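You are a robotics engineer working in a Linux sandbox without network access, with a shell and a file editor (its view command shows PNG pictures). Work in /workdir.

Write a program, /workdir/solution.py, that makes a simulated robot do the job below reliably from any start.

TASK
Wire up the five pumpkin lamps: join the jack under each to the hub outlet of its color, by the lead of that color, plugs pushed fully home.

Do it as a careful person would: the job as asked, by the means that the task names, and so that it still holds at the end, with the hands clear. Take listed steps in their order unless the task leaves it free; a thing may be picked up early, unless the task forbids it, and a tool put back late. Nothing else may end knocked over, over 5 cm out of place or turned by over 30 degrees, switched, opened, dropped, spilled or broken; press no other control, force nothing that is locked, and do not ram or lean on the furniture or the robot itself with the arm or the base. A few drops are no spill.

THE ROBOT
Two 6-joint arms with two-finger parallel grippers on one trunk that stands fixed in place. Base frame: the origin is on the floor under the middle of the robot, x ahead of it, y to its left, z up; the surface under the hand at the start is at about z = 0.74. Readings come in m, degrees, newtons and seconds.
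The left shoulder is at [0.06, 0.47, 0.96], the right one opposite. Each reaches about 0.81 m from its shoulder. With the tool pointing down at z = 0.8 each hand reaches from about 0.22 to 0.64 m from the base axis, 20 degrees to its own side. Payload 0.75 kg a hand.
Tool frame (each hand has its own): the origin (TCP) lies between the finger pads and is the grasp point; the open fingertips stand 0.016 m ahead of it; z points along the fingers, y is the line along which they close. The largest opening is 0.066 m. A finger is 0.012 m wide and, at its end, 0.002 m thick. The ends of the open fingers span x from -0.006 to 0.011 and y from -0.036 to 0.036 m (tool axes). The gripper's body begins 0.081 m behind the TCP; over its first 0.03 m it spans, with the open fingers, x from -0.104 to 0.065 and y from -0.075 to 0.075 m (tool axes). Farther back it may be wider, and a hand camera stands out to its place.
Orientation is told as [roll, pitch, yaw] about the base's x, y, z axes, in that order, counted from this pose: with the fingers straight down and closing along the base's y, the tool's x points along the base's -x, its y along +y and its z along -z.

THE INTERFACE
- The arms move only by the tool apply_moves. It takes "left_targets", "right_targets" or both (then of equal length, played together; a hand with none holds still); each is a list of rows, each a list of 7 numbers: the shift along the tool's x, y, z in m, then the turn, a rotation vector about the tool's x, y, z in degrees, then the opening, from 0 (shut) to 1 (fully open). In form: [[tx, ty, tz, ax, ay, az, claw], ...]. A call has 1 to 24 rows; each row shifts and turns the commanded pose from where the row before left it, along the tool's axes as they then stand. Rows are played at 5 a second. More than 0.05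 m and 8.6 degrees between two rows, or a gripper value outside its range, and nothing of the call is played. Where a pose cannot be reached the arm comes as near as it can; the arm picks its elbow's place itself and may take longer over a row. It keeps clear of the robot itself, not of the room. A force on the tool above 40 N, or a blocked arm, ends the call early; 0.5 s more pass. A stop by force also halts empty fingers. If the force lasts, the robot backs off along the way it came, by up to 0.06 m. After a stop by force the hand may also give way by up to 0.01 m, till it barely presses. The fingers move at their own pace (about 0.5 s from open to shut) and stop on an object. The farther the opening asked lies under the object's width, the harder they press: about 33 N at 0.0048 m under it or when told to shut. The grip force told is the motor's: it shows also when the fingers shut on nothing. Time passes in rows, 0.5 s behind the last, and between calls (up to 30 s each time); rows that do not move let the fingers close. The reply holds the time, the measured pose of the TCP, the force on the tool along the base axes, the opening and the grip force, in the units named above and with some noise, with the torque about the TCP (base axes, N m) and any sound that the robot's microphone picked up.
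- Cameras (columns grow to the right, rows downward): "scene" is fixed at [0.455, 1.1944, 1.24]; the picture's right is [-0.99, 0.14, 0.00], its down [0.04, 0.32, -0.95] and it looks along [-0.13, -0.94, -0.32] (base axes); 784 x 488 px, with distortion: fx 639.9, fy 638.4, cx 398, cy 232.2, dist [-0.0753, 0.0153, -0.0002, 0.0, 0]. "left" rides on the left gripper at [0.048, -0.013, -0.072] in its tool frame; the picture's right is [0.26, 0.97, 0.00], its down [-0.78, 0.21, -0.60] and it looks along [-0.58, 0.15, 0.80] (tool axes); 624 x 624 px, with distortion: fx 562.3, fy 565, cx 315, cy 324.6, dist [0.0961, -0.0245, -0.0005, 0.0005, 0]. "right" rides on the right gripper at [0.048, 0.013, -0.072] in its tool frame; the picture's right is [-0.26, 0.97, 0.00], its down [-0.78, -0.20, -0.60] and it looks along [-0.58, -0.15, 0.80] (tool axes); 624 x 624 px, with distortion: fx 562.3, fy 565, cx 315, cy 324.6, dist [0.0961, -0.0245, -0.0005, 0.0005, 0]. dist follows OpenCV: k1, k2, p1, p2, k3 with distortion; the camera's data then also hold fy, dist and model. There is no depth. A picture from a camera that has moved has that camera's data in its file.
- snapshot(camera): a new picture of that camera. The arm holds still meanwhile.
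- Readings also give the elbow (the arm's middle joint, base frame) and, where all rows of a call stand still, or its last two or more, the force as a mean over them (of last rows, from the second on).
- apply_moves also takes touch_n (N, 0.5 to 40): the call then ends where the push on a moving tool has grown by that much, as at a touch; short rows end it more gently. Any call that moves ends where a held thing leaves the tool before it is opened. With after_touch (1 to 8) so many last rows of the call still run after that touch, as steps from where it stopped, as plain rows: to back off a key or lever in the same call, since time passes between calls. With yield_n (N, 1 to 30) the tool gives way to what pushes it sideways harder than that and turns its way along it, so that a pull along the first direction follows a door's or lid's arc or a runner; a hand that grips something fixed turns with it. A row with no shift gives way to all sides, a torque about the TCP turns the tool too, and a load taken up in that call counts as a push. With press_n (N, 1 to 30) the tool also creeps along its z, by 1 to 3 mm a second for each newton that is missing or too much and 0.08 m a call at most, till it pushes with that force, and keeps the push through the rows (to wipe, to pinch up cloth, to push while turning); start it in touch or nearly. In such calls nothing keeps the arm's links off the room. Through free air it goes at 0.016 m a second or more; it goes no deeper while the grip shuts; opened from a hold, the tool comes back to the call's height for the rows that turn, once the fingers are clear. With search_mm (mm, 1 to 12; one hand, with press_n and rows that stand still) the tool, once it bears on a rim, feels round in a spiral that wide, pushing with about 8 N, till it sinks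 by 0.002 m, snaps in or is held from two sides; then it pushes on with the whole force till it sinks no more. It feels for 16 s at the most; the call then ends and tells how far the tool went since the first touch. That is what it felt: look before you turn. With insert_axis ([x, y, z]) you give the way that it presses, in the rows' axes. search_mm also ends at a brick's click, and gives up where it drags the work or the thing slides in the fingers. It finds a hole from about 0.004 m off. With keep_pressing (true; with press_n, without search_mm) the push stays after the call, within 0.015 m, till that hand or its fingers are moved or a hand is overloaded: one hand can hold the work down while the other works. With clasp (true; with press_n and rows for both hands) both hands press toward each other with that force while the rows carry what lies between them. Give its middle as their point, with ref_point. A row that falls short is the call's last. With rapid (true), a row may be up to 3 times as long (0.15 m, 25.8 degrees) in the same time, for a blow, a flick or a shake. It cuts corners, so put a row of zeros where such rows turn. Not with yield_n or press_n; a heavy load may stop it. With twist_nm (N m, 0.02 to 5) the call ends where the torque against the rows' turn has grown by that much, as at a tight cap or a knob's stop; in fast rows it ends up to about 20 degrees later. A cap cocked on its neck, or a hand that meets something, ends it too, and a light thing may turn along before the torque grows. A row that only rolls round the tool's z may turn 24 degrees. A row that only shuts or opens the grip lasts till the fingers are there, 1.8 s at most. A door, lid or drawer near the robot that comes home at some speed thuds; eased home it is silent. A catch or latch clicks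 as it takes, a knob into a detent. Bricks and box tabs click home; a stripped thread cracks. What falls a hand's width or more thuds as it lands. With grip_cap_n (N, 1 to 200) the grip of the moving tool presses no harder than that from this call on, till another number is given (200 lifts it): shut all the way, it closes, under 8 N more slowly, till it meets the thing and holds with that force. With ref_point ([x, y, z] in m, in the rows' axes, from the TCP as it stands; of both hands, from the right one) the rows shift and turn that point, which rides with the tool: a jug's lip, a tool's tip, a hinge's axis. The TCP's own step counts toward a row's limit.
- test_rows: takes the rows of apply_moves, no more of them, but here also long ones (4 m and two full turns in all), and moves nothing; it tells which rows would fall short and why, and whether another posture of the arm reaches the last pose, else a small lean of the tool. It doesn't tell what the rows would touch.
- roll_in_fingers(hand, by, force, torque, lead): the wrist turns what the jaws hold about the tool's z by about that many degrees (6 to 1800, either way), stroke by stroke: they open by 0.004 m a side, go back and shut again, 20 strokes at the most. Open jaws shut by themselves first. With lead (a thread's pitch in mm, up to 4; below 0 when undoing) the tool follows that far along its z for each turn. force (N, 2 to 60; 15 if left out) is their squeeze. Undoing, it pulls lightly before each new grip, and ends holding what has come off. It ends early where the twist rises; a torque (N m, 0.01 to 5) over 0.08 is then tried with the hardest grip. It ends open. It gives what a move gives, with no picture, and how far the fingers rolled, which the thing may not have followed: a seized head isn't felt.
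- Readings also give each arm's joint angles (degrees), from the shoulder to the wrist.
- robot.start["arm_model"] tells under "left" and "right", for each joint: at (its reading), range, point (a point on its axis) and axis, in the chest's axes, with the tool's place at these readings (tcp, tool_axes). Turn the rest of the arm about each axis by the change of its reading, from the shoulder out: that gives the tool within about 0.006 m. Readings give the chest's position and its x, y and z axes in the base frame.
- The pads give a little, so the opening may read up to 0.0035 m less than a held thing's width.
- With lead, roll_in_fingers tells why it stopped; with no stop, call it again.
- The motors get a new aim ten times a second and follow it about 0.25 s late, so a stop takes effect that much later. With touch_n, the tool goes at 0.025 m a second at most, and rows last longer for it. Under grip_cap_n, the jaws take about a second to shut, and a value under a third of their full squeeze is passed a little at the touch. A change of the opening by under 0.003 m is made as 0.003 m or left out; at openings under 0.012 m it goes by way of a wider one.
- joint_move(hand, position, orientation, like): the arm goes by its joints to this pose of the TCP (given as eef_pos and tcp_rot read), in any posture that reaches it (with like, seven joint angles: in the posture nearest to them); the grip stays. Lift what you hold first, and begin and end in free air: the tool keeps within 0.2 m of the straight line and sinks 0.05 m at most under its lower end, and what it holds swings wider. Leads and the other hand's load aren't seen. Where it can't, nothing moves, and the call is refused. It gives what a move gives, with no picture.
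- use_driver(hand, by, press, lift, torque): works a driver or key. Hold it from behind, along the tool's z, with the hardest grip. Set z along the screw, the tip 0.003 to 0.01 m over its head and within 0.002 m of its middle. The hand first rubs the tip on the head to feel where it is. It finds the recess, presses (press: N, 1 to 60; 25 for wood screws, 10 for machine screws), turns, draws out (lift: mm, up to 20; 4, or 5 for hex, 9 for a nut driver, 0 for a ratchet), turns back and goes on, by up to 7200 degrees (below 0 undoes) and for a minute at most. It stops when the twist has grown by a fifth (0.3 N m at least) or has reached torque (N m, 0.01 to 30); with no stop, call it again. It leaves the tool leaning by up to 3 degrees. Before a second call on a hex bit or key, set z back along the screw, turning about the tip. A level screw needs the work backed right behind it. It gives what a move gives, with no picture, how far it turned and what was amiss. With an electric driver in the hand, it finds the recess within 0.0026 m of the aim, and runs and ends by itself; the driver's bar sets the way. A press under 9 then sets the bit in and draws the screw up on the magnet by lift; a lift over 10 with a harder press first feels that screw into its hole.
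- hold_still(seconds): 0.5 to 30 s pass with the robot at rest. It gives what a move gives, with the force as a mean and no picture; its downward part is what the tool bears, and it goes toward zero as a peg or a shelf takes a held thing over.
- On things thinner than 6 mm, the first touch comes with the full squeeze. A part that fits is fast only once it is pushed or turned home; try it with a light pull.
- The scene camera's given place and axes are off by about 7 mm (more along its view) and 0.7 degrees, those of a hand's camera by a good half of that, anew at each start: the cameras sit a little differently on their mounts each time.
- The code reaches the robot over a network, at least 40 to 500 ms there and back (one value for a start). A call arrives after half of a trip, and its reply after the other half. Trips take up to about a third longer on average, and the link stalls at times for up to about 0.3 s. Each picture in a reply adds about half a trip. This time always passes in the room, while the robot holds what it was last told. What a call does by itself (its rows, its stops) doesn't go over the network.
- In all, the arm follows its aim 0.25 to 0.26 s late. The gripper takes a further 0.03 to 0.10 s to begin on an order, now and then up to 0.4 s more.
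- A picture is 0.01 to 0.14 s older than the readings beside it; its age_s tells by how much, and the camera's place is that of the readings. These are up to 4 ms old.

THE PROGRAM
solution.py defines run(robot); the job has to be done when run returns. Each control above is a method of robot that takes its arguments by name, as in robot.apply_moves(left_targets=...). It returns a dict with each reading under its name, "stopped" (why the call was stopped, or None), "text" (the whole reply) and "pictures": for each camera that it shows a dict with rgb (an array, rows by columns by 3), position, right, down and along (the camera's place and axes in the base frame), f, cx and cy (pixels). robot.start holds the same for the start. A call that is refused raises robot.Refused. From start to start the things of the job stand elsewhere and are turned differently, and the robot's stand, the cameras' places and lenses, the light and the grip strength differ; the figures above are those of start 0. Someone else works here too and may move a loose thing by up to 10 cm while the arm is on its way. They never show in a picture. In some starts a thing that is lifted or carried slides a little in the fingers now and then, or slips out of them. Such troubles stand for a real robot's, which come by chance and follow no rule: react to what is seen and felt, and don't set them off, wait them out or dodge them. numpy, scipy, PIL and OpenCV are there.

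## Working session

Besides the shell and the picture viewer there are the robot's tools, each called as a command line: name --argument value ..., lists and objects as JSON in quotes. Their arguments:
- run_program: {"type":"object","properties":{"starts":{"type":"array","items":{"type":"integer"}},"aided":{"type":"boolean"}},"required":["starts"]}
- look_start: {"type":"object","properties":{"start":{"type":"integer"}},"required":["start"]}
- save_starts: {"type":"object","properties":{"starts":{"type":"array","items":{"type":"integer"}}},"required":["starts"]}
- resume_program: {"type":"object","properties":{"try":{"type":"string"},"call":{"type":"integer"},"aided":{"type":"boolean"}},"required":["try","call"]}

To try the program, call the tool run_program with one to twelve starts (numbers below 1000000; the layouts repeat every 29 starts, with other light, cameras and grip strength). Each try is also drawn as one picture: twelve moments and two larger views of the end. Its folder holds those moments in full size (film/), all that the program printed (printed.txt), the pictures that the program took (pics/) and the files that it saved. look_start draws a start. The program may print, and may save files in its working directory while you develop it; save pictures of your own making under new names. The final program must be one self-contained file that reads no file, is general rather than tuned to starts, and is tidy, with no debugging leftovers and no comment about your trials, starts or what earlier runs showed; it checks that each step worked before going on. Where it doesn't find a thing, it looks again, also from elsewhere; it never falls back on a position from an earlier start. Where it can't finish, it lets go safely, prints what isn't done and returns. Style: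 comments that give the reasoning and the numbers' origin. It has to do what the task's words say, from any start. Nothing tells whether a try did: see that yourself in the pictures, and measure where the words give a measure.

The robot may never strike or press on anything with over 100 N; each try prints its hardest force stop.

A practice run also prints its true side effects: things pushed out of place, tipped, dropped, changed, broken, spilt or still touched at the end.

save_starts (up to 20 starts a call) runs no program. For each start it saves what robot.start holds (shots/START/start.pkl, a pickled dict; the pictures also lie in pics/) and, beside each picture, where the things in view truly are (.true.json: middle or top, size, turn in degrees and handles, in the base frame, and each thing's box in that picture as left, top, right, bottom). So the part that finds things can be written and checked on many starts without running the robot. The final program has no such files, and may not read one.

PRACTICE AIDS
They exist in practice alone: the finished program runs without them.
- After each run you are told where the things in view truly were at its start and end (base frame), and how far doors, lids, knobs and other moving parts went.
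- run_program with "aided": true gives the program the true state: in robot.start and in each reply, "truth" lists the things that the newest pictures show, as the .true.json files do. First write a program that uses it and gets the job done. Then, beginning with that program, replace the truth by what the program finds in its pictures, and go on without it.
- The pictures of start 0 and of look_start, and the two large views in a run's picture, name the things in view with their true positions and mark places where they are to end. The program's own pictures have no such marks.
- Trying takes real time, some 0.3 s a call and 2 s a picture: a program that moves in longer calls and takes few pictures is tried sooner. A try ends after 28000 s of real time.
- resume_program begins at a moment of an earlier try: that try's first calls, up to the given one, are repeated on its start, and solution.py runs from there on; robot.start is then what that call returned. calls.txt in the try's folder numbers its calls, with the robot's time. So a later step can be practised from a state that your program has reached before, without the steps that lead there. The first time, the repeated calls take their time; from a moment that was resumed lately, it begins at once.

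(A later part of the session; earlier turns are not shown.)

```bash
cd /workdir && sed -n 1760,2110p solution.py
```

```text
        """A bare place within the cord's length, if possible one from which an arm can take the plug straight to
        its slot, even if the springy cord turns it by 40 degrees when it is let go."""
        station, (arm, colour, held) = self.station, self.holding
        takers = [(Grasp(a), plugging_lean(station, a, slot, nominal_hold())) for a in station.arms]
        takers = [(grasp, plugging[0]) for grasp, plugging in takers if plugging is not None]
        jack = station.slot_pose(slot)[:3, 3]
        anchor, here = self.anchor(colour), arm.tool @ held
        source = anchor if anchor is not None else here[:3, 3] - 0.2 * here[:3, 0]

        def taking_cost(plug):
            ways = [(grasp.arm.reach(grasp.tool(plug)), cost) for grasp, cost in takers]
            return min((strain(q) + cost for q, cost in ways if q is not None), default=np.inf)

        spots = []
        for x, y in lattice(station.place[0] - np.arange(0.08, 0.21, 0.02), np.arange(-0.36, 0.361, 0.02)):
            turned = [Plug(colour, np.array([x, y, LYING_Z]), direction(yaw)) for yaw in rad(np.arange(-160, 161, 20))]
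            taking = np.array([taking_cost(spot) for spot in turned])
            for k, spot in enumerate(turned[2:-2], 2):
                q = arm.reach(self.laying_pose(spot))
                if (q is None or not self.table.on_table(spot.tail, 0.05)
                        or (anchor is not None and np.linalg.norm(spot.tail - anchor) > 0.7 * CORD_L)):
                    continue
                next_grip = min(taking[k], 10) / 2 + np.minimum(taking[k - 2:k + 3], 3).mean()
                moves = strain(q) / 2 + 0.2 * abs(q[5] - arm.q[5]) + 2 * np.linalg.norm(spot.face - jack)
                # A plug that points away from its cord's other end has no loop of it close by.
                cords = (80 * self.table.clutter(spot, 0.018) + 20 * self.table.clutter(spot, 0.04)
                         - 0.4 * spot.axis @ unit(spot.face - source))
                tried = 3 * sum(same_place(p, spot, 0.03) for _, p, _ in self.failures)
                spots.append((next_grip + moves + cords + tried, spot))
        possible = []
        for cost, spot in sorted(spots, key=lambda s: s[0]):
            poses = [self.laying_pose(spot, above) for above in (0, 0.05)]
            if all(arm.reach(M) is not None and station.clearance(M, 0.03) > 0.012 for M in poses):
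                possible.append(spot)
                if any(grasp.cost(spot, station) is not None for grasp, _ in takers):
                    return spot
                if len(possible) > 200:
                    break
        if not possible:
            raise Setback(f"no room to lay the {colour} plug down")
        return possible[0]

    def lay_down(self, slot):
        """Set the held plug on the table where it can be taken for the slot."""
        station, (arm, _, held) = self.station, self.holding
        spot = self.laying_spot(slot)
        down, up = self.laying_pose(spot), self.laying_pose(spot, 0.05)
        station.travel(arm, up, held)
        self.check_hold()
        arm.go(shifted(down, EZ * 0.015), step=0.015)
        self.descend(arm, down)
        arm.grip(RELEASE_OPENING)
        self.holding = None
        arm.go(up, step=0.02)
        self.table.plugs.append(spot)

    # ------------------------------------------------------------ drawing a plug out by its cord

    def drags(self, end, point, length, anchor, free):
        """Ways to draw a cord's end into the open lane before the hub, as (cost, waypoints of the pinch). The end
        trails the pinch by `length` of cord, and `free` of it lie between the pinch and the plugged end."""
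        front, height = self.station.place[0], TABLE_Z + np.clip(length / 4, 0.014, 0.06)
        goals = lattice(front - np.arange(0.06, TABLE_DEPTH - 0.02, 0.02), np.arange(-0.5, 0.501, 0.02), height)
        drawn = np.linalg.norm(goals - end, axis=1) - length
        lands = end + unit(goals - end) * drawn[:, None]
        off_lane = np.maximum(np.abs(lands[:, :2] - [front - TABLE_DEPTH / 2, 0]) - [0.03, 0.3], 0)
        cost = off_lane @ [40, 10] + 5 * np.linalg.norm(goals - point, axis=1)
        usable = (drawn > 0.04) & (anchor is None or np.linalg.norm(goals - anchor, axis=1) < free)
        best = np.argsort(cost + 100 * ~usable)[:12]
        return [(cost[k], [np.r_[point[:2], height], goals[k]]) for k in best if usable[k]]

    def hoists(self, point, anchor, free):
        """The same for a plug that hangs over the table's edge, and whose weight would undo a short drag. The pinch
        swings about the plugged end: up and as far from the edge as it can, then down to one side."""
        edge, ways = np.array([self.station.place[0] - TABLE_DEPTH, anchor[1], TABLE_Z]), []
        for share, slope, side in lattice([1, 0.85], rad(np.arange(60, 121, 7.5)), [-1, 1]):
            swing = [direction(np.pi, slope), direction(side * (np.pi - slope), rad(45)), direction(side * rad(95))]
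            path = [anchor + min(share * free, 0.25) * way for way in swing]
            drawn = np.linalg.norm(path[0] - edge) + free - CORD_L
            ways.append((abs(path[-1][1] - point[1]) - 40 * min(drawn, 0.08), [point + 0.02 * EZ, *path]))
        return ways

    def towing_way(self, colour, end, hanging):
        """(grasp, stretch of cord, poses of the tool) for drawing out the cord's end."""
        station, table, anchor = self.station, self.table, self.anchor(colour)
        points, lengths = table.follow_cord(colour, end)
        frees = np.full(len(points), np.inf)
        if anchor is not None:
            # A way over the map's cells is some 5 % longer than the cord; a tenth is kept as slack.
            frees = 0.9 * np.fmax(0.95 * table.follow_cord(colour, anchor)[1], np.linalg.norm(points - anchor, axis=1))
        ways = []
        for point, length, free in zip(points[::3], lengths[::3], frees[::3]):
            near = points[np.linalg.norm(points - point, axis=1) < 0.014]
            _, spread, axes = np.linalg.svd(near - near.mean(0))
            # A bare, straight stretch is 3.6 mm wide and fills the 28 mm that are looked at.
            if length > 0.02 and free > 0.1 and len(near) >= 15 and spread[1] < 0.3 * spread[0]:
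                point = near.mean(0)
                stretch = Plug(colour, point + axes[0] * GRIP_BEHIND, axes[0])
                trouble = (5 * length + 80 * table.clutter(stretch, 0.016, True)
                           + 2 * sum(same_place(p, stretch) for _, p, _ in self.failures))
                paths = self.hoists(point, anchor, free) if hanging else self.drags(end, point, length, anchor, free)
                ways += [(trouble + cost, stretch, np.array(path) - point) for cost, path in paths]
        grasps = [Grasp(arm, tilt, flipped)
                  for tilt in rad([0, 15, -20, 35]) for arm in station.arms for flipped in (False, True)]
        possible = {}
        for _, stretch, shifts in sorted(ways, key=lambda way: way[0]):
            if stretch not in possible:
                possible[stretch] = [grasp for grasp in grasps if grasp.cost(stretch, station, 0.008) is not None]
            for grasp in possible[stretch]:
                # Once it has the cord, the hand may tilt another way to reach farther.
                for then in [grasp] + [g for g in grasps if hanging and g.kind[::2] == grasp.kind[::2]]:
                    poses = [shifted(grasp.tool(stretch), shifts[0]),
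                             *(shifted(then.tool(stretch), shift) for shift in (*shifts[1:], shifts[-1] + 0.048 * EZ))]
                    if (all(grasp.arm.reach(M) is not None for M in poses)
                            and all(station.clearance(M, grasp.opening) > 0.012 for M in poses[1:])):
                        return grasp, stretch, poses
        raise Setback(f"the {colour} cord offers no hold")

    def tow(self, slot):
        """For a plug that the fingers can't get at or that doesn't show: pinch its cord, and draw it out gently."""
        station, colour = self.station, self.station.colours[slot]
        plugs, anchor, hanging = self.loose(colour), self.anchor(colour), False
        if plugs:
            end = plugs[0].tail
        else:
            start = station.slot_pose(slot)[:3, 3] if anchor is None else anchor
            points, lengths = self.table.follow_cord(colour, start)
            end = points[np.nanargmax(lengths)]
            hanging = anchor is not None and end[0] < station.place[0] - TABLE_DEPTH + 0.02
        grasp, stretch, poses = self.towing_way(colour, end, hanging)
        self.failures.append((slot, stretch, grasp))
        arm = grasp.arm
        arm.opening = RELEASE_OPENING
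        station.travel(arm, grasp.tool(stretch, 0.065))
        arm.go(grasp.tool(stretch, 0.02), step=0.015)
        # So thin a thing is caught only with the fingertips on the table; a second try presses them down lightly.
        # A raised cord is held between the fingers' sloping faces and shows no width; the next look will tell.
        for lower in (0.0005, 0.002):
            self.descend(arm, shifted(grasp.tool(stretch), -lower * EZ))
            arm.grip(0)
            if arm.width > 0.0006 or lower > 0.001:
                break
            arm.grip(RELEASE_OPENING)
        arm.go(*poses[:-1], step=0.008)
        arm.grip(RELEASE_OPENING)
        arm.go(poses[-1], step=0.02)

    # ------------------------------------------------------------ plugging in

    def plug_in(self, slot):
        """Tells whether the held plug went home; if not, it is still in the hand."""
        station, arm = self.station, self.holding[0]
        jack = station.slot_pose(slot)
        way = self.measure_hold() and plugging_lean(station, arm, slot, self.holding[2], rad(3))
        if way is None:
            return False
        held = self.holding[2]
        station.travel(arm, plugging_pose(jack, held, WAY_IN[0][0], way[1], WAY_IN[0][1]), held)
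        self.check_hold()
        arm.go(plugging_pose(jack, held, LOOK_DEPTH, way[1]), step=0.015)
        # The height is the least sure measure, so later tries vary it.
        for offset in (0, 0, 0.0012, -0.0012):
            seen = self.measure_hold()
            held = self.holding[2]
            way = seen and plugging_lean(station, arm, slot, held, rad(3))
            if way is None:
                return False
            (pic, camera), lean = seen, way[1]
            hidden = (finger_mask(pic, arm.cal.mount(), arm.width)
                      | plug_mask(pic, arm.cal.mount(), held[:3, 3], held[:3, 0]))
            shift, agreeing = fit_rings(pic, camera, station.fixture, hidden, range(len(SLOTS)))
            seen_jack = jack @ pose(shift * (agreeing > 25) + offset * EZ)  # 25 edge points are half a ring
            self.unsure.add(slot)  # if this goes wrong, the plug may stay behind in the hole
            if line_up(arm, seen_jack, held, lean) < 0.0025 and push_home(arm, seen_jack, held, PIN_L - 0.0005):
                station.filled.add(slot)
                # Both ends are measured now, before other cords hide them: the carry has tugged at the first.
                self.unsure.update(self.seated(station.colours[slot]))
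                self.let_go(arm)
                return True
            drawn_out = plugging_pose(seen_jack, held, -0.012, lean)
            arm.go(drawn_out, plugging_pose(jack, held, LOOK_DEPTH, lean), step=0.005)
        return False

    def push_again(self, slot, gap):
        """Take hold of a plug that stands out of its hole by the gap, and push it home."""
        station, held, jack = self.station, nominal_hold(), self.station.slot_pose(slot)
        ways = [(plugging_lean(station, arm, slot, held), arm) for arm in station.arms]
        (_, lean), arm = min((way for way in ways if way[0] is not None), key=lambda way: way[0][0])
        arm.opening = RELEASE_OPENING
        on_plug = plugging_pose(jack, held, PIN_L - gap, lean)
        station.travel(arm, on_plug @ pose(-0.05 * EZ))
        arm.go(on_plug @ pose(-0.02 * EZ), step=0.01)
        self.descend(arm, on_plug)
        arm.grip(0)
        if 0.009 < arm.width < 0.0125:
            # The fingers have centred on the plug, so it stands on the hole's axis however the readings differ.
            push_home(arm, jack, inverse(arm.tool) @ jack @ pose(-gap * EX), PIN_L + 0.004)
            self.pushed_again.add(slot)
        self.let_go(arm)

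    def verify(self, slot):
        """A plug may stick just past its catch, or a pull on its cord may draw it out, wholly or in part. The lamp is
        no proof, as it glows from the catch on. One that was just pushed again is allowed a view's error more."""
        gap = self.station.gap(slot)
        home = gap is not None and gap < FLUSH + 0.0004 * (slot in self.pushed_again)
        if home or gap in (None, np.inf):
            self.unsure.discard(slot)
            self.pushed_again.discard(slot)
        if home:
            self.station.filled.add(slot)
        elif gap is not None:
            if slot in self.station.filled:
                print(f"The plug in the {self.name(slot)} is not home.")
                self.station.filled.discard(slot)
                self.table.disturbed()
            if gap < np.inf:
                self.setbacks[slot] += 1
                self.push_again(slot, gap)

    def let_go(self, arm):
        """Open, and draw the fingers back along themselves and up, away from the cord."""
        self.holding = None
        arm.grip(RELEASE_OPENING)
        M = arm.tool
        arm.go(shifted(M, -0.02 * M[:3, 2]), shifted(M, -0.04 * M[:3, 2] + 0.02 * EZ), step=0.01)

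    # ------------------------------------------------------------ the whole

    def back_off(self, slot):
        """Nothing in the hand, and the hand clear of the table and the fixture."""
        arm = self.station.active
        if arm is None:
            return
        if self.holding is not None:
            arm.grip(0)
            if arm.width < 0.003:
                self.holding = None
        if self.holding is None and arm.opening < RELEASE_OPENING:
            arm.grip(RELEASE_OPENING)
        M = arm.tool
        if self.holding is not None and self.station.clearance(M, 0, self.holding[2]) < 0.003:
            arm.go(shifted(M, -0.016 * self.station.fixture[:3, 0]), step=0.005)  # the pin may be in a hole
            M = arm.tool
        ways = [shifted(M, d) for d in (-0.05 * M[:3, 2], 0.05 * EZ, 0.04 * (EZ - EX), 0.04 * (EZ + EX))]
        ways = [N for N in ways if arm.reach(N, rad(6)) is not None]
        if ways and (M[2, 3] < TABLE_Z + 0.05 or self.station.clearance(M, arm.width) < 0.02):
            arm.go(max(ways, key=lambda N: min(self.station.clearance(N, arm.width), 0.02)), step=0.015)
        if self.holding is not None:
            self.lay_down(slot)

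    def recover(self, slot, why):
        """After a setback. If a plug can't be laid down in three tries, the fingers let it slide out."""
        for tries in range(5):
            print(f"Setback: {why}.")
            if tries >= 3:
                self.holding = None
                self.table.disturbed()
            try:
                return self.back_off(slot)
            except TROUBLES as again:
                why = again

    def attempt(self, slot, way):
        """Bring the slot one step nearer to being filled, by the way that was chosen; with none, by towing."""
        self.moved = True
        if way is None:
            self.setbacks[slot] += 0.5
            self.table.disturbed()  # whatever comes of this, the table is looked at anew
            self.tow(slot)
            return
        plug, grasp, direct = way
        self.take(plug, grasp)
        if not direct:
            self.setbacks[slot] += 0.5
            self.lay_down(slot)
        elif self.plug_in(slot):
            print(f"The {self.name(slot)} is plugged.")
        else:
            raise Setback(f"the plug didn't go into the {self.name(slot)}")

    def step(self):
        """Look at a slot that is in doubt, or else make one attempt at the next open one."""
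        slot, way = (self.worth_trying(self.unsure) or self.worth_trying(self.open_slots()))[0], None
        try:
            if slot in self.unsure:
                self.verify(slot)
            else:
                slot, way = self.choose()
                self.attempt(slot, way)
        except TROUBLES as why:
            self.setbacks[slot] += 1
            if way is not None:
                self.failures.append((slot, *way[:2]))
            self.recover(slot, why)
        for arm in self.station.arms:
            if arm.heard_pop:
                arm.heard_pop = False
                self.setbacks[slot] += 1
                self.unsure |= self.station.filled

    def prepare(self):
        """Measure the arms and the fixture, and look the table over."""
        station = self.station
        for arm in station.arms:
            station.park(arm)
        for arm in station.arms:
            station.calibrate(arm)
        station.read_colours()
        for view in VIEWS[3:] + VIEWS[:3]:
            self.table.look(view)

    def work(self):
        """Until all plugs are in, and have been seen to be home after the last lead was handled."""
        while self.worth_trying(self.unsure.union(self.open_slots())):
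            self.step()
            if self.moved and not self.worth_trying(self.open_slots()):
                self.moved = False
                self.unsure |= self.station.filled

    def finish(self):
        """Empty hands, well away from the work, and a word on how it stands."""
        for arm in sorted(self.station.arms, key=lambda arm: arm is not self.station.active):
            try:
                self.station.park(arm)
            except TROUBLES as why:
                self.recover(0, why)
        if self.station.colours is None:
            print("Not done: no lead is plugged in.")
        elif self.open_slots():
            print("Not done:", ", ".join(f"the {self.name(slot)}" for slot in self.open_slots()) + ".")
        else:
            print("All five lamps are wired up.")


def run(robot):
    job = Wiring(robot)
    for _ in range(3):  # if the survey goes wrong, it goes on from what it has
        try:
            if job.station.colours is None:
                job.prepare()
            job.work()
            break
        except TROUBLES as why:
            job.recover(0, why)
    job.finish()
```

run_program --starts '[66,67,68,69,70,71,72,73,74,75,76,77]'

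```text
start 66: the program ran to its end; ended at 1276 s after 772 calls; force stops 0; side effects: none; picture: runs/034_start66/film.png
truly, at the start (base frame, m): orange lead middle [0.298, -0.213, 0.742]; orange lead plug middle [0.259, -0.352, 0.746], turned 170.0 degrees; orange lead plug middle [0.3, -0.357, 0.746], turned 169.0 degrees; green lead middle [0.464, 0.3, 0.742]; green lead plug middle [0.37, 0.189, 0.746], turned -20.0 degrees; green lead plug middle [0.406, 0.167, 0.746], turned 142.0 degrees; white lead middle [0.384, -0.394, 0.742]; white lead plug middle [0.424, -0.254, 0.746], turned -3.0 degrees; white lead plug middle [0.462, -0.272, 0.746], turned 150.0 degrees; purple lead middle [0.423, 0.037, 0.742]; purple lead plug middle [0.356, -0.082, 0.746], turned 141.0 degrees; purple lead plug middle [0.39, -0.106, 0.746], turned 142.0 degrees; yellow lead middle [0.285, 0.181, 0.742]; yellow lead plug middle [0.264, 0.324, 0.746], turned 176.0 degrees; yellow lead plug middle [0.306, 0.324, 0.746], turned 176.0 degrees; battery hub switch middle [0.523, -0.146, 0.802], slid to 0.012 (shut 0.0, open 0.012)
truly, at the end (base frame, m): orange lead middle [0.401, 0.127, 0.777]; orange lead plug middle [0.477, -0.002, 0.77], turned -90.0 degrees; orange lead plug middle [0.537, 0.21, 0.824], turned 90.0 degrees; green lead middle [0.407, 0.132, 0.764]; green lead plug middle [0.536, 0.08, 0.824], turned -90.0 degrees; green lead plug middle [0.476, 0.046, 0.77], turned -97.0 degrees; white lead middle [0.398, -0.044, 0.767]; white lead plug middle [0.536, -0.05, 0.823], turned 81.0 degrees; white lead plug middle [0.477, -0.146, 0.77], turned -88.0 degrees; purple lead middle [0.39, -0.143, 0.764]; purple lead plug middle [0.477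, -0.05, 0.77], turned 91.0 degrees; purple lead plug middle [0.536, -0.18, 0.824], turned 101.0 degrees; yellow lead middle [0.408, -0.228, 0.774]; yellow lead plug middle [0.476, -0.098, 0.77], turned -90.0 degrees; yellow lead plug middle [0.537, -0.31, 0.824], turned -90.0 degrees; battery hub switch middle [0.523, -0.146, 0.802], slid to 0.012 (shut 0.0, open 0.012)
truly, parts that move: battery hub switch slides from 0 (shut) to 12 (open) mm: 12 at the start, 12 to 12 on the way, 12 at the end
The green outlet is plugged.
The green jack is plugged.
The purple outlet is plugged.
The purple jack is plugged.
The white outlet is plugged.
The white jack is plugged.
The orange outlet is plugged.
The orange jack is plugged.
The yellow outlet is plugged.
The yellow jack is plugged.
All five lamps are wired up.

start 67: the program ran to its end; ended at 1367 s after 813 calls; force stops 0; side effects: none; picture: runs/034_start67/film.png
truly, at the start (base frame, m): orange lead middle [0.311, -0.158, 0.742]; orange lead plug middle [0.275, -0.298, 0.746], turned 168.0 degrees; orange lead plug middle [0.317, -0.303, 0.746], turned 173.0 degrees; green lead middle [0.223, 0.217, 0.733]; green lead plug middle [0.26, 0.078, 0.746], turned -154.0 degrees; green lead plug middle [0.298, 0.096, 0.746], turned -154.0 degrees; white lead middle [0.488, -0.35, 0.742]; white lead plug middle [0.463, -0.22, 0.746], turned 40.0 degrees; white lead plug middle [0.501, -0.203, 0.746], turned -160.0 degrees; purple lead middle [0.389, 0.099, 0.742]; purple lead plug middle [0.291, -0.009, 0.746], turned 141.0 degrees; purple lead plug middle [0.325, -0.029, 0.746], turned 142.0 degrees; yellow lead middle [0.341, 0.242, 0.742]; yellow lead plug middle [0.287, 0.376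, 0.746], turned -172.0 degrees; yellow lead plug middle [0.328, 0.386, 0.746], turned -171.0 degrees; battery hub switch middle [0.523, -0.096, 0.802], slid to 0.012 (shut 0.0, open 0.012)
truly, at the end (base frame, m): orange lead middle [0.415, 0.11, 0.777]; orange lead plug middle [0.476, 0.048, 0.77], turned -90.0 degrees; orange lead plug middle [0.537, 0.26, 0.824], turned 90.0 degrees; green lead middle [0.379, 0.103, 0.764]; green lead plug middle [0.476, 0.096, 0.769], turned -102.0 degrees; green lead plug middle [0.536, 0.13, 0.824], turned 101.0 degrees; white lead middle [0.404, 0.001, 0.761]; white lead plug middle [0.477, -0.096, 0.77], turned 88.0 degrees; white lead plug middle [0.536, 0.0, 0.823], turned -84.0 degrees; purple lead middle [0.426, -0.006, 0.769]; purple lead plug middle [0.476, 0.0, 0.77], turned -99.0 degrees; purple lead plug middle [0.536, -0.13, 0.824], turned -97.0 degrees; yellow lead middle [0.383, -0.143, 0.773]; yellow lead plug middle [0.537, -0.26, 0.824], turned 90.0 degrees; yellow lead plug middle [0.477, -0.048, 0.77], turned -91.0 degrees; battery hub switch middle [0.523, -0.096, 0.802], slid to 0.012 (shut 0.0, open 0.012)
truly, parts that move: battery hub switch slides from 0 (shut) to 12 (open) mm: 12 at the start, 12 to 12 on the way, 12 at the end
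The green outlet is plugged.
The green jack is plugged.
The purple outlet is plugged.
The purple jack is plugged.
Setback: the white plug needs another grip.
The white outlet is plugged.
The white jack is plugged.
The orange outlet is plugged.
The orange jack is plugged.
The yellow outlet is plugged.
The yellow jack is plugged.
All five lamps are wired up.

start 68: the program ran to its end; ended at 1568 s after 1125 calls; force stops 0; side effects: none; picture: runs/034_start68/film.png
truly, at the start (base frame, m): orange lead middle [0.33, -0.375, 0.742]; orange lead plug middle [0.394, -0.506, 0.746], turned -148.0 degrees; orange lead plug middle [0.428, -0.482, 0.746], turned -150.0 degrees; green lead middle [0.39, 0.387, 0.742]; green lead plug middle [0.356, 0.246, 0.746], turned 10.0 degrees; green lead plug middle [0.398, 0.242, 0.746], turned 175.0 degrees; white lead middle [0.502, -0.416, 0.742]; white lead plug middle [0.429, -0.291, 0.746], turned 44.0 degrees; white lead plug middle [0.468, -0.276, 0.746], turned -163.0 degrees; purple lead middle [0.331, 0.086, 0.742]; purple lead plug middle [0.374, -0.053, 0.746], turned -168.0 degrees; purple lead plug middle [0.411, -0.034, 0.746], turned -158.0 degrees; yellow lead middle [0.324, 0.189, 0.744]; yellow lead plug middle [0.254, 0.315, 0.746], turned -156.0 degrees; yellow lead plug middle [0.293, 0.331, 0.746], turned -159.0 degrees; battery hub switch middle [0.523, -0.096, 0.802], slid to 0.012 (shut 0.0, open 0.012)
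truly, at the end (base frame, m): orange lead middle [0.4, 0.174, 0.767]; orange lead plug middle [0.537, 0.26, 0.824], turned -164.0 degrees; orange lead plug middle [0.476, 0.048, 0.77], turned -93.0 degrees; green lead middle [0.464, 0.027, 0.78]; green lead plug middle [0.536, 0.129, 0.823], turned -93.0 degrees; green lead plug middle [0.476, 0.096, 0.769], turned -92.0 degrees; white lead middle [0.4, 0.001, 0.76]; white lead plug middle [0.477, -0.096, 0.77], turned -87.0 degrees; white lead plug middle [0.536, 0.0, 0.823], turned -83.0 degrees; purple lead middle [0.38, -0.094, 0.761]; purple lead plug middle [0.536, -0.13, 0.823], turned 101.0 degrees; purple lead plug middle [0.477, 0.0, 0.77], turned -99.0 degrees; yellow lead middle [0.459, -0.118, 0.793]; yellow lead plug middle [0.476, -0.048, 0.77], turned -89.0 degrees; yellow lead plug middle [0.537, -0.26, 0.824], turned 89.0 degrees; battery hub switch middle [0.523, -0.096, 0.802], slid to 0.012 (shut 0.0, open 0.012)
truly, parts that move: battery hub switch slides from 0 (shut) to 12 (open) mm: 12 at the start, 12 to 12 on the way, 12 at the end
The purple outlet is plugged.
The purple jack is plugged.
The green outlet is plugged.
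The green jack is plugged.
The white outlet is plugged.
Setback: the plug didn't go into the white jack.
Setback: the plug didn't go into the white jack.
Setback: the plug didn't go into the white jack.
The white jack is plugged.
The yellow outlet is plugged.
The plug in the green outlet is not home.
The plug in the green jack is not home.
The green outlet is plugged.
The yellow jack is plugged.
The orange outlet is plugged.
The orange jack is plugged.
The plug in the green outlet is not home.
All five lamps are wired up.

start 69: the program ran to its end; ended at 1098 s after 743 calls; force stops 0; side effects: none; picture: runs/034_start69/film.png
truly, at the start (base frame, m): orange lead middle [0.415, -0.404, 0.743]; orange lead plug middle [0.39, -0.55, 0.746], turned -96.0 degrees; orange lead plug middle [0.433, -0.543, 0.746], turned -8.0 degrees; green lead middle [0.425, 0.31, 0.742]; green lead plug middle [0.457, 0.169, 0.746], turned 34.0 degrees; green lead plug middle [0.496, 0.184, 0.746], turned -164.0 degrees; white lead middle [0.409, -0.421, 0.744]; white lead plug middle [0.484, -0.302, 0.746], turned -179.0 degrees; white lead plug middle [0.516, -0.319, 0.746], turned -41.0 degrees; purple lead middle [0.446, -0.08, 0.742]; purple lead plug middle [0.388, -0.203, 0.746], turned 144.0 degrees; purple lead plug middle [0.423, -0.226, 0.746], turned 145.0 degrees; yellow lead middle [0.283, 0.136, 0.742]; yellow lead plug middle [0.285, 0.281, 0.746], turned 167.0 degrees; yellow lead plug middle [0.326, 0.274, 0.746], turned 166.0 degrees; battery hub switch middle [0.523, -0.146, 0.802], slid to 0.012 (shut 0.0, open 0.012)
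truly, at the end (base frame, m): orange lead middle [0.463, 0.024, 0.814]; orange lead plug middle [0.536, 0.21, 0.824], turned -89.0 degrees; orange lead plug middle [0.477, -0.002, 0.77], turned 82.0 degrees; green lead middle [0.378, 0.073, 0.767]; green lead plug middle [0.536, 0.08, 0.824], turned 117.0 degrees; green lead plug middle [0.477, 0.046, 0.77], turned 91.0 degrees; white lead middle [0.427, -0.09, 0.805]; white lead plug middle [0.477, -0.146, 0.77], turned 73.0 degrees; white lead plug middle [0.536, -0.05, 0.824], turned 9.0 degrees; purple lead middle [0.427, -0.077, 0.768]; purple lead plug middle [0.536, -0.18, 0.824], turned -81.0 degrees; purple lead plug middle [0.477, -0.05, 0.77], turned -92.0 degrees; yellow lead middle [0.446, -0.135, 0.818]; yellow lead plug middle [0.476, -0.098, 0.77], turned -91.0 degrees; yellow lead plug middle [0.536, -0.309, 0.824], turned -95.0 degrees; battery hub switch middle [0.523, -0.146, 0.802], slid to 0.012 (shut 0.0, open 0.012)
truly, parts that move: battery hub switch slides from 0 (shut) to 12 (open) mm: 12 at the start, 12 to 12 on the way, 12 at the end
The green outlet is plugged.
The green jack is plugged.
The purple outlet is plugged.
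The purple jack is plugged.
The white outlet is plugged.
The white jack is plugged.
The yellow outlet is plugged.
The yellow jack is plugged.
The orange outlet is plugged.
The orange jack is plugged.
All five lamps are wired up.

start 70: the program ran to its end; ended at 1939 s after 1279 calls; force stops 0; side effects: none; picture: runs/034_start70/film.png
truly, at the start (base frame, m): orange lead middle [0.259, -0.285, 0.742]; orange lead plug middle [0.269, -0.429, 0.746], turned -171.0 degrees; orange lead plug middle [0.31, -0.42, 0.746], turned -171.0 degrees; green lead middle [0.473, 0.382, 0.742]; green lead plug middle [0.46, 0.238, 0.746], turned 16.0 degrees; green lead plug middle [0.502, 0.24, 0.746], turned -177.0 degrees; white lead middle [0.438, -0.311, 0.742]; white lead plug middle [0.472, -0.171, 0.746], turned 0.0 degrees; white lead plug middle [0.511, -0.186, 0.746], turned 153.0 degrees; purple lead middle [0.338, -0.056, 0.742]; purple lead plug middle [0.38, -0.194, 0.746], turned -154.0 degrees; purple lead plug middle [0.418, -0.176, 0.746], turned -158.0 degrees; yellow lead middle [0.328, 0.174, 0.742]; yellow lead plug middle [0.283, 0.312, 0.746], turned -174.0 degrees; yellow lead plug middle [0.325, 0.319, 0.746], turned -175.0 degrees; battery hub switch middle [0.523, -0.096, 0.802], slid to 0.012 (shut 0.0, open 0.012)
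truly, at the end (base frame, m): orange lead middle [0.38, 0.175, 0.768]; orange lead plug middle [0.477, 0.048, 0.77], turned -90.0 degrees; orange lead plug middle [0.536, 0.26, 0.823], turned -92.0 degrees; green lead middle [0.446, 0.015, 0.773]; green lead plug middle [0.476, 0.095, 0.77], turned 92.0 degrees; green lead plug middle [0.536, 0.13, 0.824], turned -92.0 degrees; white lead middle [0.422, -0.097, 0.764]; white lead plug middle [0.476, -0.096, 0.77], turned 67.0 degrees; white lead plug middle [0.536, 0.0, 0.824], turned 89.0 degrees; purple lead middle [0.385, -0.095, 0.759]; purple lead plug middle [0.536, -0.13, 0.824], turned -93.0 degrees; purple lead plug middle [0.476, 0.0, 0.769], turned -99.0 degrees; yellow lead middle [0.457, -0.129, 0.782]; yellow lead plug middle [0.476, -0.048, 0.77], turned -90.0 degrees; yellow lead plug middle [0.537, -0.26, 0.824], turned 90.0 degrees; battery hub switch middle [0.523, -0.096, 0.802], slid to 0.012 (shut 0.0, open 0.012)
truly, parts that move: battery hub switch slides from 0 (shut) to 12 (open) mm: 12 at the start, 12 to 12 on the way, 12 at the end
The green outlet is plugged.
The green jack is plugged.
The purple outlet is plugged.
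The purple jack is plugged.
The white outlet is plugged.
The white jack is plugged.
The yellow outlet is plugged.
Setback: the right arm was stopped: stopped in row 15 (right hand): the held thing left the tool; the commanded pose is now the measured one.
Setback: the yellow plug needs another grip.
Setback: the yellow plug is not where it was seen.
The yellow jack is plugged.
The plug in the yellow outlet is not home.
The plug in the green jack is not home.
Setback: the fingers missed the yellow plug.
The plug in the green outlet is not home.
The plug in the yellow jack is not home.
The plug in the green jack is not home.
The green outlet is plugged.
The yellow outlet is plugged.
The plug in the yellow jack is not home.
The orange outlet is plugged.
The orange jack is plugged.
All five lamps are wired up.

start 71: the program ran to its end; ended at 1049 s after 704 calls; force stops 0; side effects: none; picture: runs/034_start71/film.png
truly, at the start (base frame, m): orange lead middle [0.401, -0.323, 0.743]; orange lead plug middle [0.386, -0.467, 0.746], turned -179.0 degrees; orange lead plug middle [0.427, -0.465, 0.746], turned -176.0 degrees; green lead middle [0.305, 0.144, 0.743]; green lead plug middle [0.27, 0.005, 0.746], turned -5.0 degrees; green lead plug middle [0.311, -0.002, 0.746], turned -4.0 degrees; white lead middle [0.337, -0.332, 0.742]; white lead plug middle [0.251, -0.217, 0.746], turned 50.0 degrees; white lead plug middle [0.288, -0.198, 0.746], turned 22.0 degrees; purple lead middle [0.372, -0.174, 0.743]; purple lead plug middle [0.433, -0.305, 0.746], turned 25.0 degrees; purple lead plug middle [0.466, -0.283, 0.746], turned -152.0 degrees; yellow lead middle [0.334, 0.2, 0.743]; yellow lead plug middle [0.262, 0.324, 0.746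], turned -164.0 degrees; yellow lead plug middle [0.302, 0.342, 0.746], turned -159.0 degrees; battery hub switch middle [0.523, -0.196, 0.802], slid to 0.012 (shut 0.0, open 0.012)
truly, at the end (base frame, m): orange lead middle [0.403, 0.013, 0.778]; orange lead plug middle [0.536, 0.16, 0.824], turned 89.0 degrees; orange lead plug middle [0.476, -0.052, 0.77], turned 75.0 degrees; green lead middle [0.404, -0.025, 0.771]; green lead plug middle [0.476, -0.004, 0.769], turned 102.0 degrees; green lead plug middle [0.536, 0.03, 0.824], turned 93.0 degrees; white lead middle [0.386, -0.154, 0.762]; white lead plug middle [0.476, -0.196, 0.77], turned -89.0 degrees; white lead plug middle [0.537, -0.1, 0.824], turned 86.0 degrees; purple lead middle [0.376, -0.161, 0.765]; purple lead plug middle [0.537, -0.23, 0.824], turned -94.0 degrees; purple lead plug middle [0.476, -0.1, 0.77], turned 86.0 degrees; yellow lead middle [0.43, -0.212, 0.781]; yellow lead plug middle [0.477, -0.148, 0.77], turned -90.0 degrees; yellow lead plug middle [0.537, -0.36, 0.824], turned 90.0 degrees; battery hub switch middle [0.523, -0.196, 0.802], slid to 0.012 (shut 0.0, open 0.012)
truly, parts that move: battery hub switch slides from 0 (shut) to 12 (open) mm: 12 at the start, 12 to 12 on the way, 12 at the end
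The purple outlet is plugged.
The purple jack is plugged.
The green outlet is plugged.
The green jack is plugged.
The white outlet is plugged.
The white jack is plugged.
The orange outlet is plugged.
The orange jack is plugged.
The yellow outlet is plugged.
The yellow jack is plugged.
All five lamps are wired up.

start 72: the program ran to its end; ended at 1211 s after 878 calls; force stops 0; side effects: none; picture: runs/034_start72/film.png
truly, at the start (base frame, m): orange lead middle [0.332, -0.205, 0.742]; orange lead plug middle [0.325, -0.349, 0.746], turned -177.0 degrees; orange lead plug middle [0.367, -0.345, 0.746], turned -178.0 degrees; green lead middle [0.499, 0.353, 0.742]; green lead plug middle [0.442, 0.224, 0.746], turned -16.0 degrees; green lead plug middle [0.481, 0.209, 0.746], turned 157.0 degrees; white lead middle [0.411, -0.304, 0.742]; white lead plug middle [0.369, -0.166, 0.746], turned 8.0 degrees; white lead plug middle [0.411, -0.16, 0.746], turned -177.0 degrees; purple lead middle [0.466, -0.039, 0.742]; purple lead plug middle [0.485, -0.147, 0.746], turned 145.0 degrees; purple lead plug middle [0.521, -0.169, 0.746], turned 146.0 degrees; yellow lead middle [0.359, 0.362, 0.742]; yellow lead plug middle [0.28, 0.483, 0.746], turned -159.0 degrees; yellow lead plug middle [0.318, 0.501, 0.746], turned -159.0 degrees; battery hub switch middle [0.523, -0.046, 0.802], slid to 0.012 (shut 0.0, open 0.012)
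truly, at the end (base frame, m): orange lead middle [0.482, 0.226, 0.776]; orange lead plug middle [0.537, 0.31, 0.824], turned 91.0 degrees; orange lead plug middle [0.476, 0.098, 0.771], turned 91.0 degrees; green lead middle [0.377, 0.18, 0.763]; green lead plug middle [0.476, 0.146, 0.769], turned 110.0 degrees; green lead plug middle [0.537, 0.18, 0.824], turned -94.0 degrees; white lead middle [0.378, 0.037, 0.765]; white lead plug middle [0.536, 0.051, 0.824], turned 78.0 degrees; white lead plug middle [0.476, -0.046, 0.77], turned -85.0 degrees; purple lead middle [0.457, 0.04, 0.774]; purple lead plug middle [0.537, -0.08, 0.824], turned -90.0 degrees; purple lead plug middle [0.476, 0.05, 0.77], turned -98.0 degrees; yellow lead middle [0.401, -0.124, 0.774]; yellow lead plug middle [0.476, 0.002, 0.769], turned -84.0 degrees; battery hub switch middle [0.523, -0.046, 0.802], slid to 0.012 (shut 0.0, open 0.012)
truly, parts that move: battery hub switch slides from 0 (shut) to 12 (open) mm: 12 at the start, 12 to 12 on the way, 12 at the end
The green outlet is plugged.
The green jack is plugged.
The purple outlet is plugged.
The purple jack is plugged.
The white outlet is plugged.
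The white jack is plugged.
Setback: the plug didn't go into the orange outlet.
The orange outlet is plugged.
The orange jack is plugged.
The yellow outlet is plugged.
The yellow jack is plugged.
The plug in the white outlet is not home.
All five lamps are wired up.

start 73: the program ran to its end; ended at 1095 s after 736 calls; force stops 0; side effects: none; picture: runs/034_start73/film.png
truly, at the start (base frame, m): orange lead middle [0.29, -0.227, 0.742]; orange lead plug middle [0.286, -0.372, 0.746], turned -176.0 degrees; orange lead plug middle [0.328, -0.367, 0.746], turned -177.0 degrees; green lead middle [0.374, 0.395, 0.743]; green lead plug middle [0.386, 0.247, 0.746], turned 28.0 degrees; green lead plug middle [0.423, 0.265, 0.746], turned -157.0 degrees; white lead middle [0.41, -0.353, 0.742]; white lead plug middle [0.37, -0.214, 0.746], turned 29.0 degrees; white lead plug middle [0.412, -0.208, 0.746], turned -178.0 degrees; purple lead middle [0.386, 0.108, 0.743]; purple lead plug middle [0.328, -0.032, 0.746], turned 165.0 degrees; purple lead plug middle [0.373, -0.028, 0.746], turned 160.0 degrees; yellow lead middle [0.364, 0.259, 0.743]; yellow lead plug middle [0.275, 0.373, 0.746], turned -154.0 degrees; yellow lead plug middle [0.312, 0.394, 0.746], turned -152.0 degrees; battery hub switch middle [0.523, -0.096, 0.802], slid to 0.012 (shut 0.0, open 0.012)
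truly, at the end (base frame, m): orange lead middle [0.417, 0.178, 0.781]; orange lead plug middle [0.476, 0.048, 0.77], turned -87.0 degrees; orange lead plug middle [0.537, 0.26, 0.824], turned -91.0 degrees; green lead middle [0.414, 0.188, 0.765]; green lead plug middle [0.537, 0.13, 0.824], turned 92.0 degrees; green lead plug middle [0.477, 0.096, 0.77], turned -92.0 degrees; white lead middle [0.399, -0.084, 0.773]; white lead plug middle [0.537, 0.0, 0.824], turned -90.0 degrees; white lead plug middle [0.476, -0.096, 0.77], turned 74.0 degrees; purple lead middle [0.402, -0.099, 0.761]; purple lead plug middle [0.536, -0.13, 0.823], turned -104.0 degrees; purple lead plug middle [0.476, 0.0, 0.77], turned -107.0 degrees; yellow lead middle [0.405, -0.152, 0.769]; yellow lead plug middle [0.476, -0.048, 0.77], turned -91.0 degrees; yellow lead plug middle [0.537, -0.26, 0.824], turned -90.0 degrees; battery hub switch middle [0.523, -0.096, 0.802], slid to 0.012 (shut 0.0, open 0.012)
truly, parts that move: battery hub switch slides from 0 (shut) to 12 (open) mm: 12 at the start, 12 to 12 on the way, 12 at the end
The purple outlet is plugged.
The purple jack is plugged.
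The white outlet is plugged.
The white jack is plugged.
The green outlet is plugged.
The green jack is plugged.
The yellow outlet is plugged.
The yellow jack is plugged.
The orange outlet is plugged.
The orange jack is plugged.
All five lamps are wired up.

start 74: the program ran to its end; ended at 1154 s after 753 calls; force stops 0; side effects: none; picture: runs/034_start74/film.png
truly, at the start (base frame, m): orange lead middle [0.315, -0.266, 0.743]; orange lead plug middle [0.221, -0.372, 0.746], turned -27.0 degrees; orange lead plug middle [0.253, -0.399, 0.746], turned -33.0 degrees; green lead middle [0.339, 0.247, 0.742]; green lead plug middle [0.335, 0.103, 0.746], turned 19.0 degrees; green lead plug middle [0.376, 0.108, 0.746], turned -179.0 degrees; white lead middle [0.378, -0.525, 0.742]; white lead plug middle [0.405, -0.382, 0.746], turned 2.0 degrees; white lead plug middle [0.445, -0.396, 0.746], turned 156.0 degrees; purple lead middle [0.336, -0.149, 0.743]; purple lead plug middle [0.354, -0.296, 0.746], turned -168.0 degrees; purple lead plug middle [0.394, -0.277, 0.746], turned -14.0 degrees; yellow lead middle [0.24, 0.138, 0.742]; yellow lead plug middle [0.215, 0.28, 0.746], turned 178.0 degrees; yellow lead plug middle [0.257, 0.281, 0.746], turned 177.0 degrees; battery hub switch middle [0.473, -0.196, 0.802], slid to 0.012 (shut 0.0, open 0.012)
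truly, at the end (base frame, m): orange lead middle [0.356, 0.051, 0.795]; orange lead plug middle [0.427, -0.052, 0.77], turned -90.0 degrees; orange lead plug middle [0.486, 0.16, 0.824], turned 90.0 degrees; green lead middle [0.331, 0.03, 0.763]; green lead plug middle [0.486, 0.03, 0.824], turned -102.0 degrees; green lead plug middle [0.426, -0.004, 0.769], turned 113.0 degrees; white lead middle [0.352, -0.092, 0.764]; white lead plug middle [0.486, -0.1, 0.823], turned 66.0 degrees; white lead plug middle [0.427, -0.196, 0.77], turned 85.0 degrees; purple lead middle [0.368, -0.12, 0.781]; purple lead plug middle [0.487, -0.23, 0.824], turned 93.0 degrees; purple lead plug middle [0.426, -0.1, 0.77], turned 94.0 degrees; yellow lead middle [0.349, -0.273, 0.767]; yellow lead plug middle [0.487, -0.36, 0.824], turned -88.0 degrees; yellow lead plug middle [0.426, -0.147, 0.77], turned -95.0 degrees; battery hub switch middle [0.473, -0.196, 0.802], slid to 0.012 (shut 0.0, open 0.012)
truly, parts that move: battery hub switch slides from 0 (shut) to 12 (open) mm: 12 at the start, 12 to 12 on the way, 12 at the end
The green outlet is plugged.
Setback: the plug didn't go into the green jack.
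The green jack is plugged.
The purple outlet is plugged.
The purple jack is plugged.
The white outlet is plugged.
The white jack is plugged.
The orange outlet is plugged.
The orange jack is plugged.
The yellow outlet is plugged.
The yellow jack is plugged.
All five lamps are wired up.

start 75: the program ran to its end; ended at 1102 s after 755 calls; force stops 0; side effects: none; picture: runs/034_start75/film.png
truly, at the start (base frame, m): orange lead middle [0.325, -0.239, 0.742]; orange lead plug middle [0.272, -0.362, 0.746], turned 142.0 degrees; orange lead plug middle [0.306, -0.386, 0.746], turned 144.0 degrees; green lead middle [0.528, 0.444, 0.742]; green lead plug middle [0.427, 0.34, 0.746], turned -24.0 degrees; green lead plug middle [0.461, 0.316, 0.746], turned 139.0 degrees; white lead middle [0.373, -0.308, 0.742]; white lead plug middle [0.364, -0.161, 0.746], turned 14.0 degrees; white lead plug middle [0.405, -0.172, 0.746], turned 163.0 degrees; purple lead middle [0.415, 0.066, 0.742]; purple lead plug middle [0.39, -0.077, 0.746], turned 176.0 degrees; purple lead plug middle [0.432, -0.077, 0.746], turned 175.0 degrees; yellow lead middle [0.331, 0.298, 0.742]; yellow lead plug middle [0.265, 0.427, 0.746], turned -165.0 degrees; yellow lead plug middle [0.304, 0.44, 0.746], turned -166.0 degrees; battery hub switch middle [0.523, -0.046, 0.802], slid to 0.012 (shut 0.0, open 0.012)
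truly, at the end (base frame, m): orange lead middle [0.468, 0.132, 0.803]; orange lead plug middle [0.476, 0.097, 0.77], turned -88.0 degrees; orange lead plug middle [0.537, 0.31, 0.824], turned 90.0 degrees; green lead middle [0.384, 0.205, 0.765]; green lead plug middle [0.477, 0.146, 0.77], turned 95.0 degrees; green lead plug middle [0.537, 0.18, 0.824], turned 95.0 degrees; white lead middle [0.377, 0.013, 0.763]; white lead plug middle [0.536, 0.049, 0.824], turned 85.0 degrees; white lead plug middle [0.477, -0.046, 0.77], turned -88.0 degrees; purple lead middle [0.376, -0.039, 0.766]; purple lead plug middle [0.536, -0.08, 0.824], turned -101.0 degrees; purple lead plug middle [0.477, 0.05, 0.77], turned 92.0 degrees; yellow lead middle [0.46, -0.038, 0.801]
truly, parts that move: battery hub switch slides from 0 (shut) to 12 (open) mm: 12 at the start, 12 to 12 on the way, 12 at the end
The purple outlet is plugged.
The purple jack is plugged.
The green outlet is plugged.
The green jack is plugged.
The white outlet is plugged.
The white jack is plugged.
The yellow outlet is plugged.
The yellow jack is plugged.
The orange outlet is plugged.
Setback: the orange plug is not where it was seen.
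The orange jack is plugged.
All five lamps are wired up.

start 76: the program ran to its end; ended at 1190 s after 736 calls; force stops 0; side effects: none; picture: runs/034_start76/film.png
truly, at the start (base frame, m): orange lead middle [0.319, -0.381, 0.742]; orange lead plug middle [0.283, -0.521, 0.746], turned 172.0 degrees; orange lead plug middle [0.325, -0.525, 0.746], turned 170.0 degrees; green lead middle [0.357, 0.322, 0.742]; green lead plug middle [0.382, 0.179, 0.746], turned 32.0 degrees; green lead plug middle [0.422, 0.192, 0.746], turned -168.0 degrees; white lead middle [0.48, -0.482, 0.742]; white lead plug middle [0.465, -0.338, 0.746], turned 19.0 degrees; white lead plug middle [0.507, -0.339, 0.746], turned 172.0 degrees; purple lead middle [0.387, -0.113, 0.742]; purple lead plug middle [0.425, -0.253, 0.746], turned -160.0 degrees; purple lead plug middle [0.464, -0.236, 0.746], turned -160.0 degrees; yellow lead middle [0.245, 0.244, 0.742]; yellow lead plug middle [0.251, 0.388, 0.746], turned 165.0 degrees; yellow lead plug middle [0.293, 0.38, 0.746], turned 164.0 degrees; battery hub switch middle [0.523, -0.146, 0.802], slid to 0.012 (shut 0.0, open 0.012)
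truly, at the end (base frame, m): orange lead middle [0.402, 0.127, 0.779]; orange lead plug middle [0.476, -0.002, 0.77], turned -90.0 degrees; orange lead plug middle [0.536, 0.21, 0.823], turned 83.0 degrees; green lead middle [0.388, 0.108, 0.767]; green lead plug middle [0.536, 0.08, 0.824], turned -104.0 degrees; green lead plug middle [0.476, 0.046, 0.769], turned -99.0 degrees; white lead middle [0.392, -0.05, 0.766]; white lead plug middle [0.476, -0.146, 0.77], turned 86.0 degrees; white lead plug middle [0.536, -0.05, 0.824], turned 66.0 degrees; purple lead middle [0.384, -0.116, 0.765]; purple lead plug middle [0.536, -0.18, 0.824], turned -98.0 degrees; purple lead plug middle [0.476, -0.05, 0.77], turned 97.0 degrees; yellow lead middle [0.404, -0.226, 0.779]; yellow lead plug middle [0.476, -0.098, 0.77], turned -83.0 degrees; yellow lead plug middle [0.537, -0.31, 0.824], turned 90.0 degrees; battery hub switch middle [0.523, -0.146, 0.802], slid to 0.012 (shut 0.0, open 0.012)
truly, parts that move: battery hub switch slides from 0 (shut) to 12 (open) mm: 12 at the start, 12 to 12 on the way, 12 at the end
The green outlet is plugged.
The green jack is plugged.
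The purple outlet is plugged.
The purple jack is plugged.
The white outlet is plugged.
The white jack is plugged.
The orange outlet is plugged.
The orange jack is plugged.
The yellow outlet is plugged.
The yellow jack is plugged.
All five lamps are wired up.

start 77: the program ran to its end; ended at 1148 s after 803 calls; force stops 0; side effects: none; picture: runs/034_start77/film.png
truly, at the start (base frame, m): orange lead middle [0.345, -0.233, 0.742]; orange lead plug middle [0.265, -0.353, 0.746], turned 152.0 degrees; orange lead plug middle [0.303, -0.371, 0.746], turned 151.0 degrees; green lead middle [0.465, 0.278, 0.743]; green lead plug middle [0.438, 0.154, 0.746], turned -31.0 degrees; green lead plug middle [0.476, 0.131, 0.746], turned 144.0 degrees; white lead middle [0.494, -0.331, 0.742]; white lead plug middle [0.446, -0.194, 0.746], turned 32.0 degrees; white lead plug middle [0.487, -0.186, 0.746], turned -174.0 degrees; purple lead middle [0.432, 0.177, 0.742]; purple lead plug middle [0.396, 0.037, 0.746], turned 174.0 degrees; purple lead plug middle [0.438, 0.032, 0.746], turned 169.0 degrees; yellow lead middle [0.254, 0.339, 0.742]; yellow lead plug middle [0.291, 0.48, 0.746], turned 36.0 degrees; yellow lead plug middle [0.329, 0.463, 0.746], turned -19.0 degrees; battery hub switch middle [0.523, -0.046, 0.802], slid to 0.012 (shut 0.0, open 0.012)
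truly, at the end (base frame, m): orange lead middle [0.401, 0.228, 0.777]; orange lead plug middle [0.476, 0.098, 0.77], turned -91.0 degrees; orange lead plug middle [0.537, 0.31, 0.824], turned 90.0 degrees; green lead middle [0.379, 0.16, 0.764]; green lead plug middle [0.476, 0.146, 0.77], turned 94.0 degrees; green lead plug middle [0.537, 0.18, 0.824], turned 98.0 degrees; white lead middle [0.403, 0.052, 0.767]; white lead plug middle [0.476, -0.046, 0.77], turned 86.0 degrees; white lead plug middle [0.537, 0.05, 0.824], turned 77.0 degrees; purple lead middle [0.378, -0.037, 0.762]; purple lead plug middle [0.536, -0.08, 0.823], turned -103.0 degrees; purple lead plug middle [0.476, 0.05, 0.77], turned -100.0 degrees; yellow lead middle [0.416, -0.132, 0.781]; yellow lead plug middle [0.476, 0.002, 0.77], turned -89.0 degrees; yellow lead plug middle [0.537, -0.21, 0.824], turned 90.0 degrees; battery hub switch middle [0.523, -0.046, 0.802], slid to 0.012 (shut 0.0, open 0.012)
truly, parts that move: battery hub switch slides from 0 (shut) to 12 (open) mm: 12 at the start, 12 to 12 on the way, 12 at the end
The green outlet is plugged.
The green jack is plugged.
The purple outlet is plugged.
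The purple jack is plugged.
The white outlet is plugged.
Setback: the plug didn't go into the white jack.
The white jack is plugged.
The orange outlet is plugged.
The orange jack is plugged.
The yellow outlet is plugged.
The yellow jack is plugged.
All five lamps are wired up.
```

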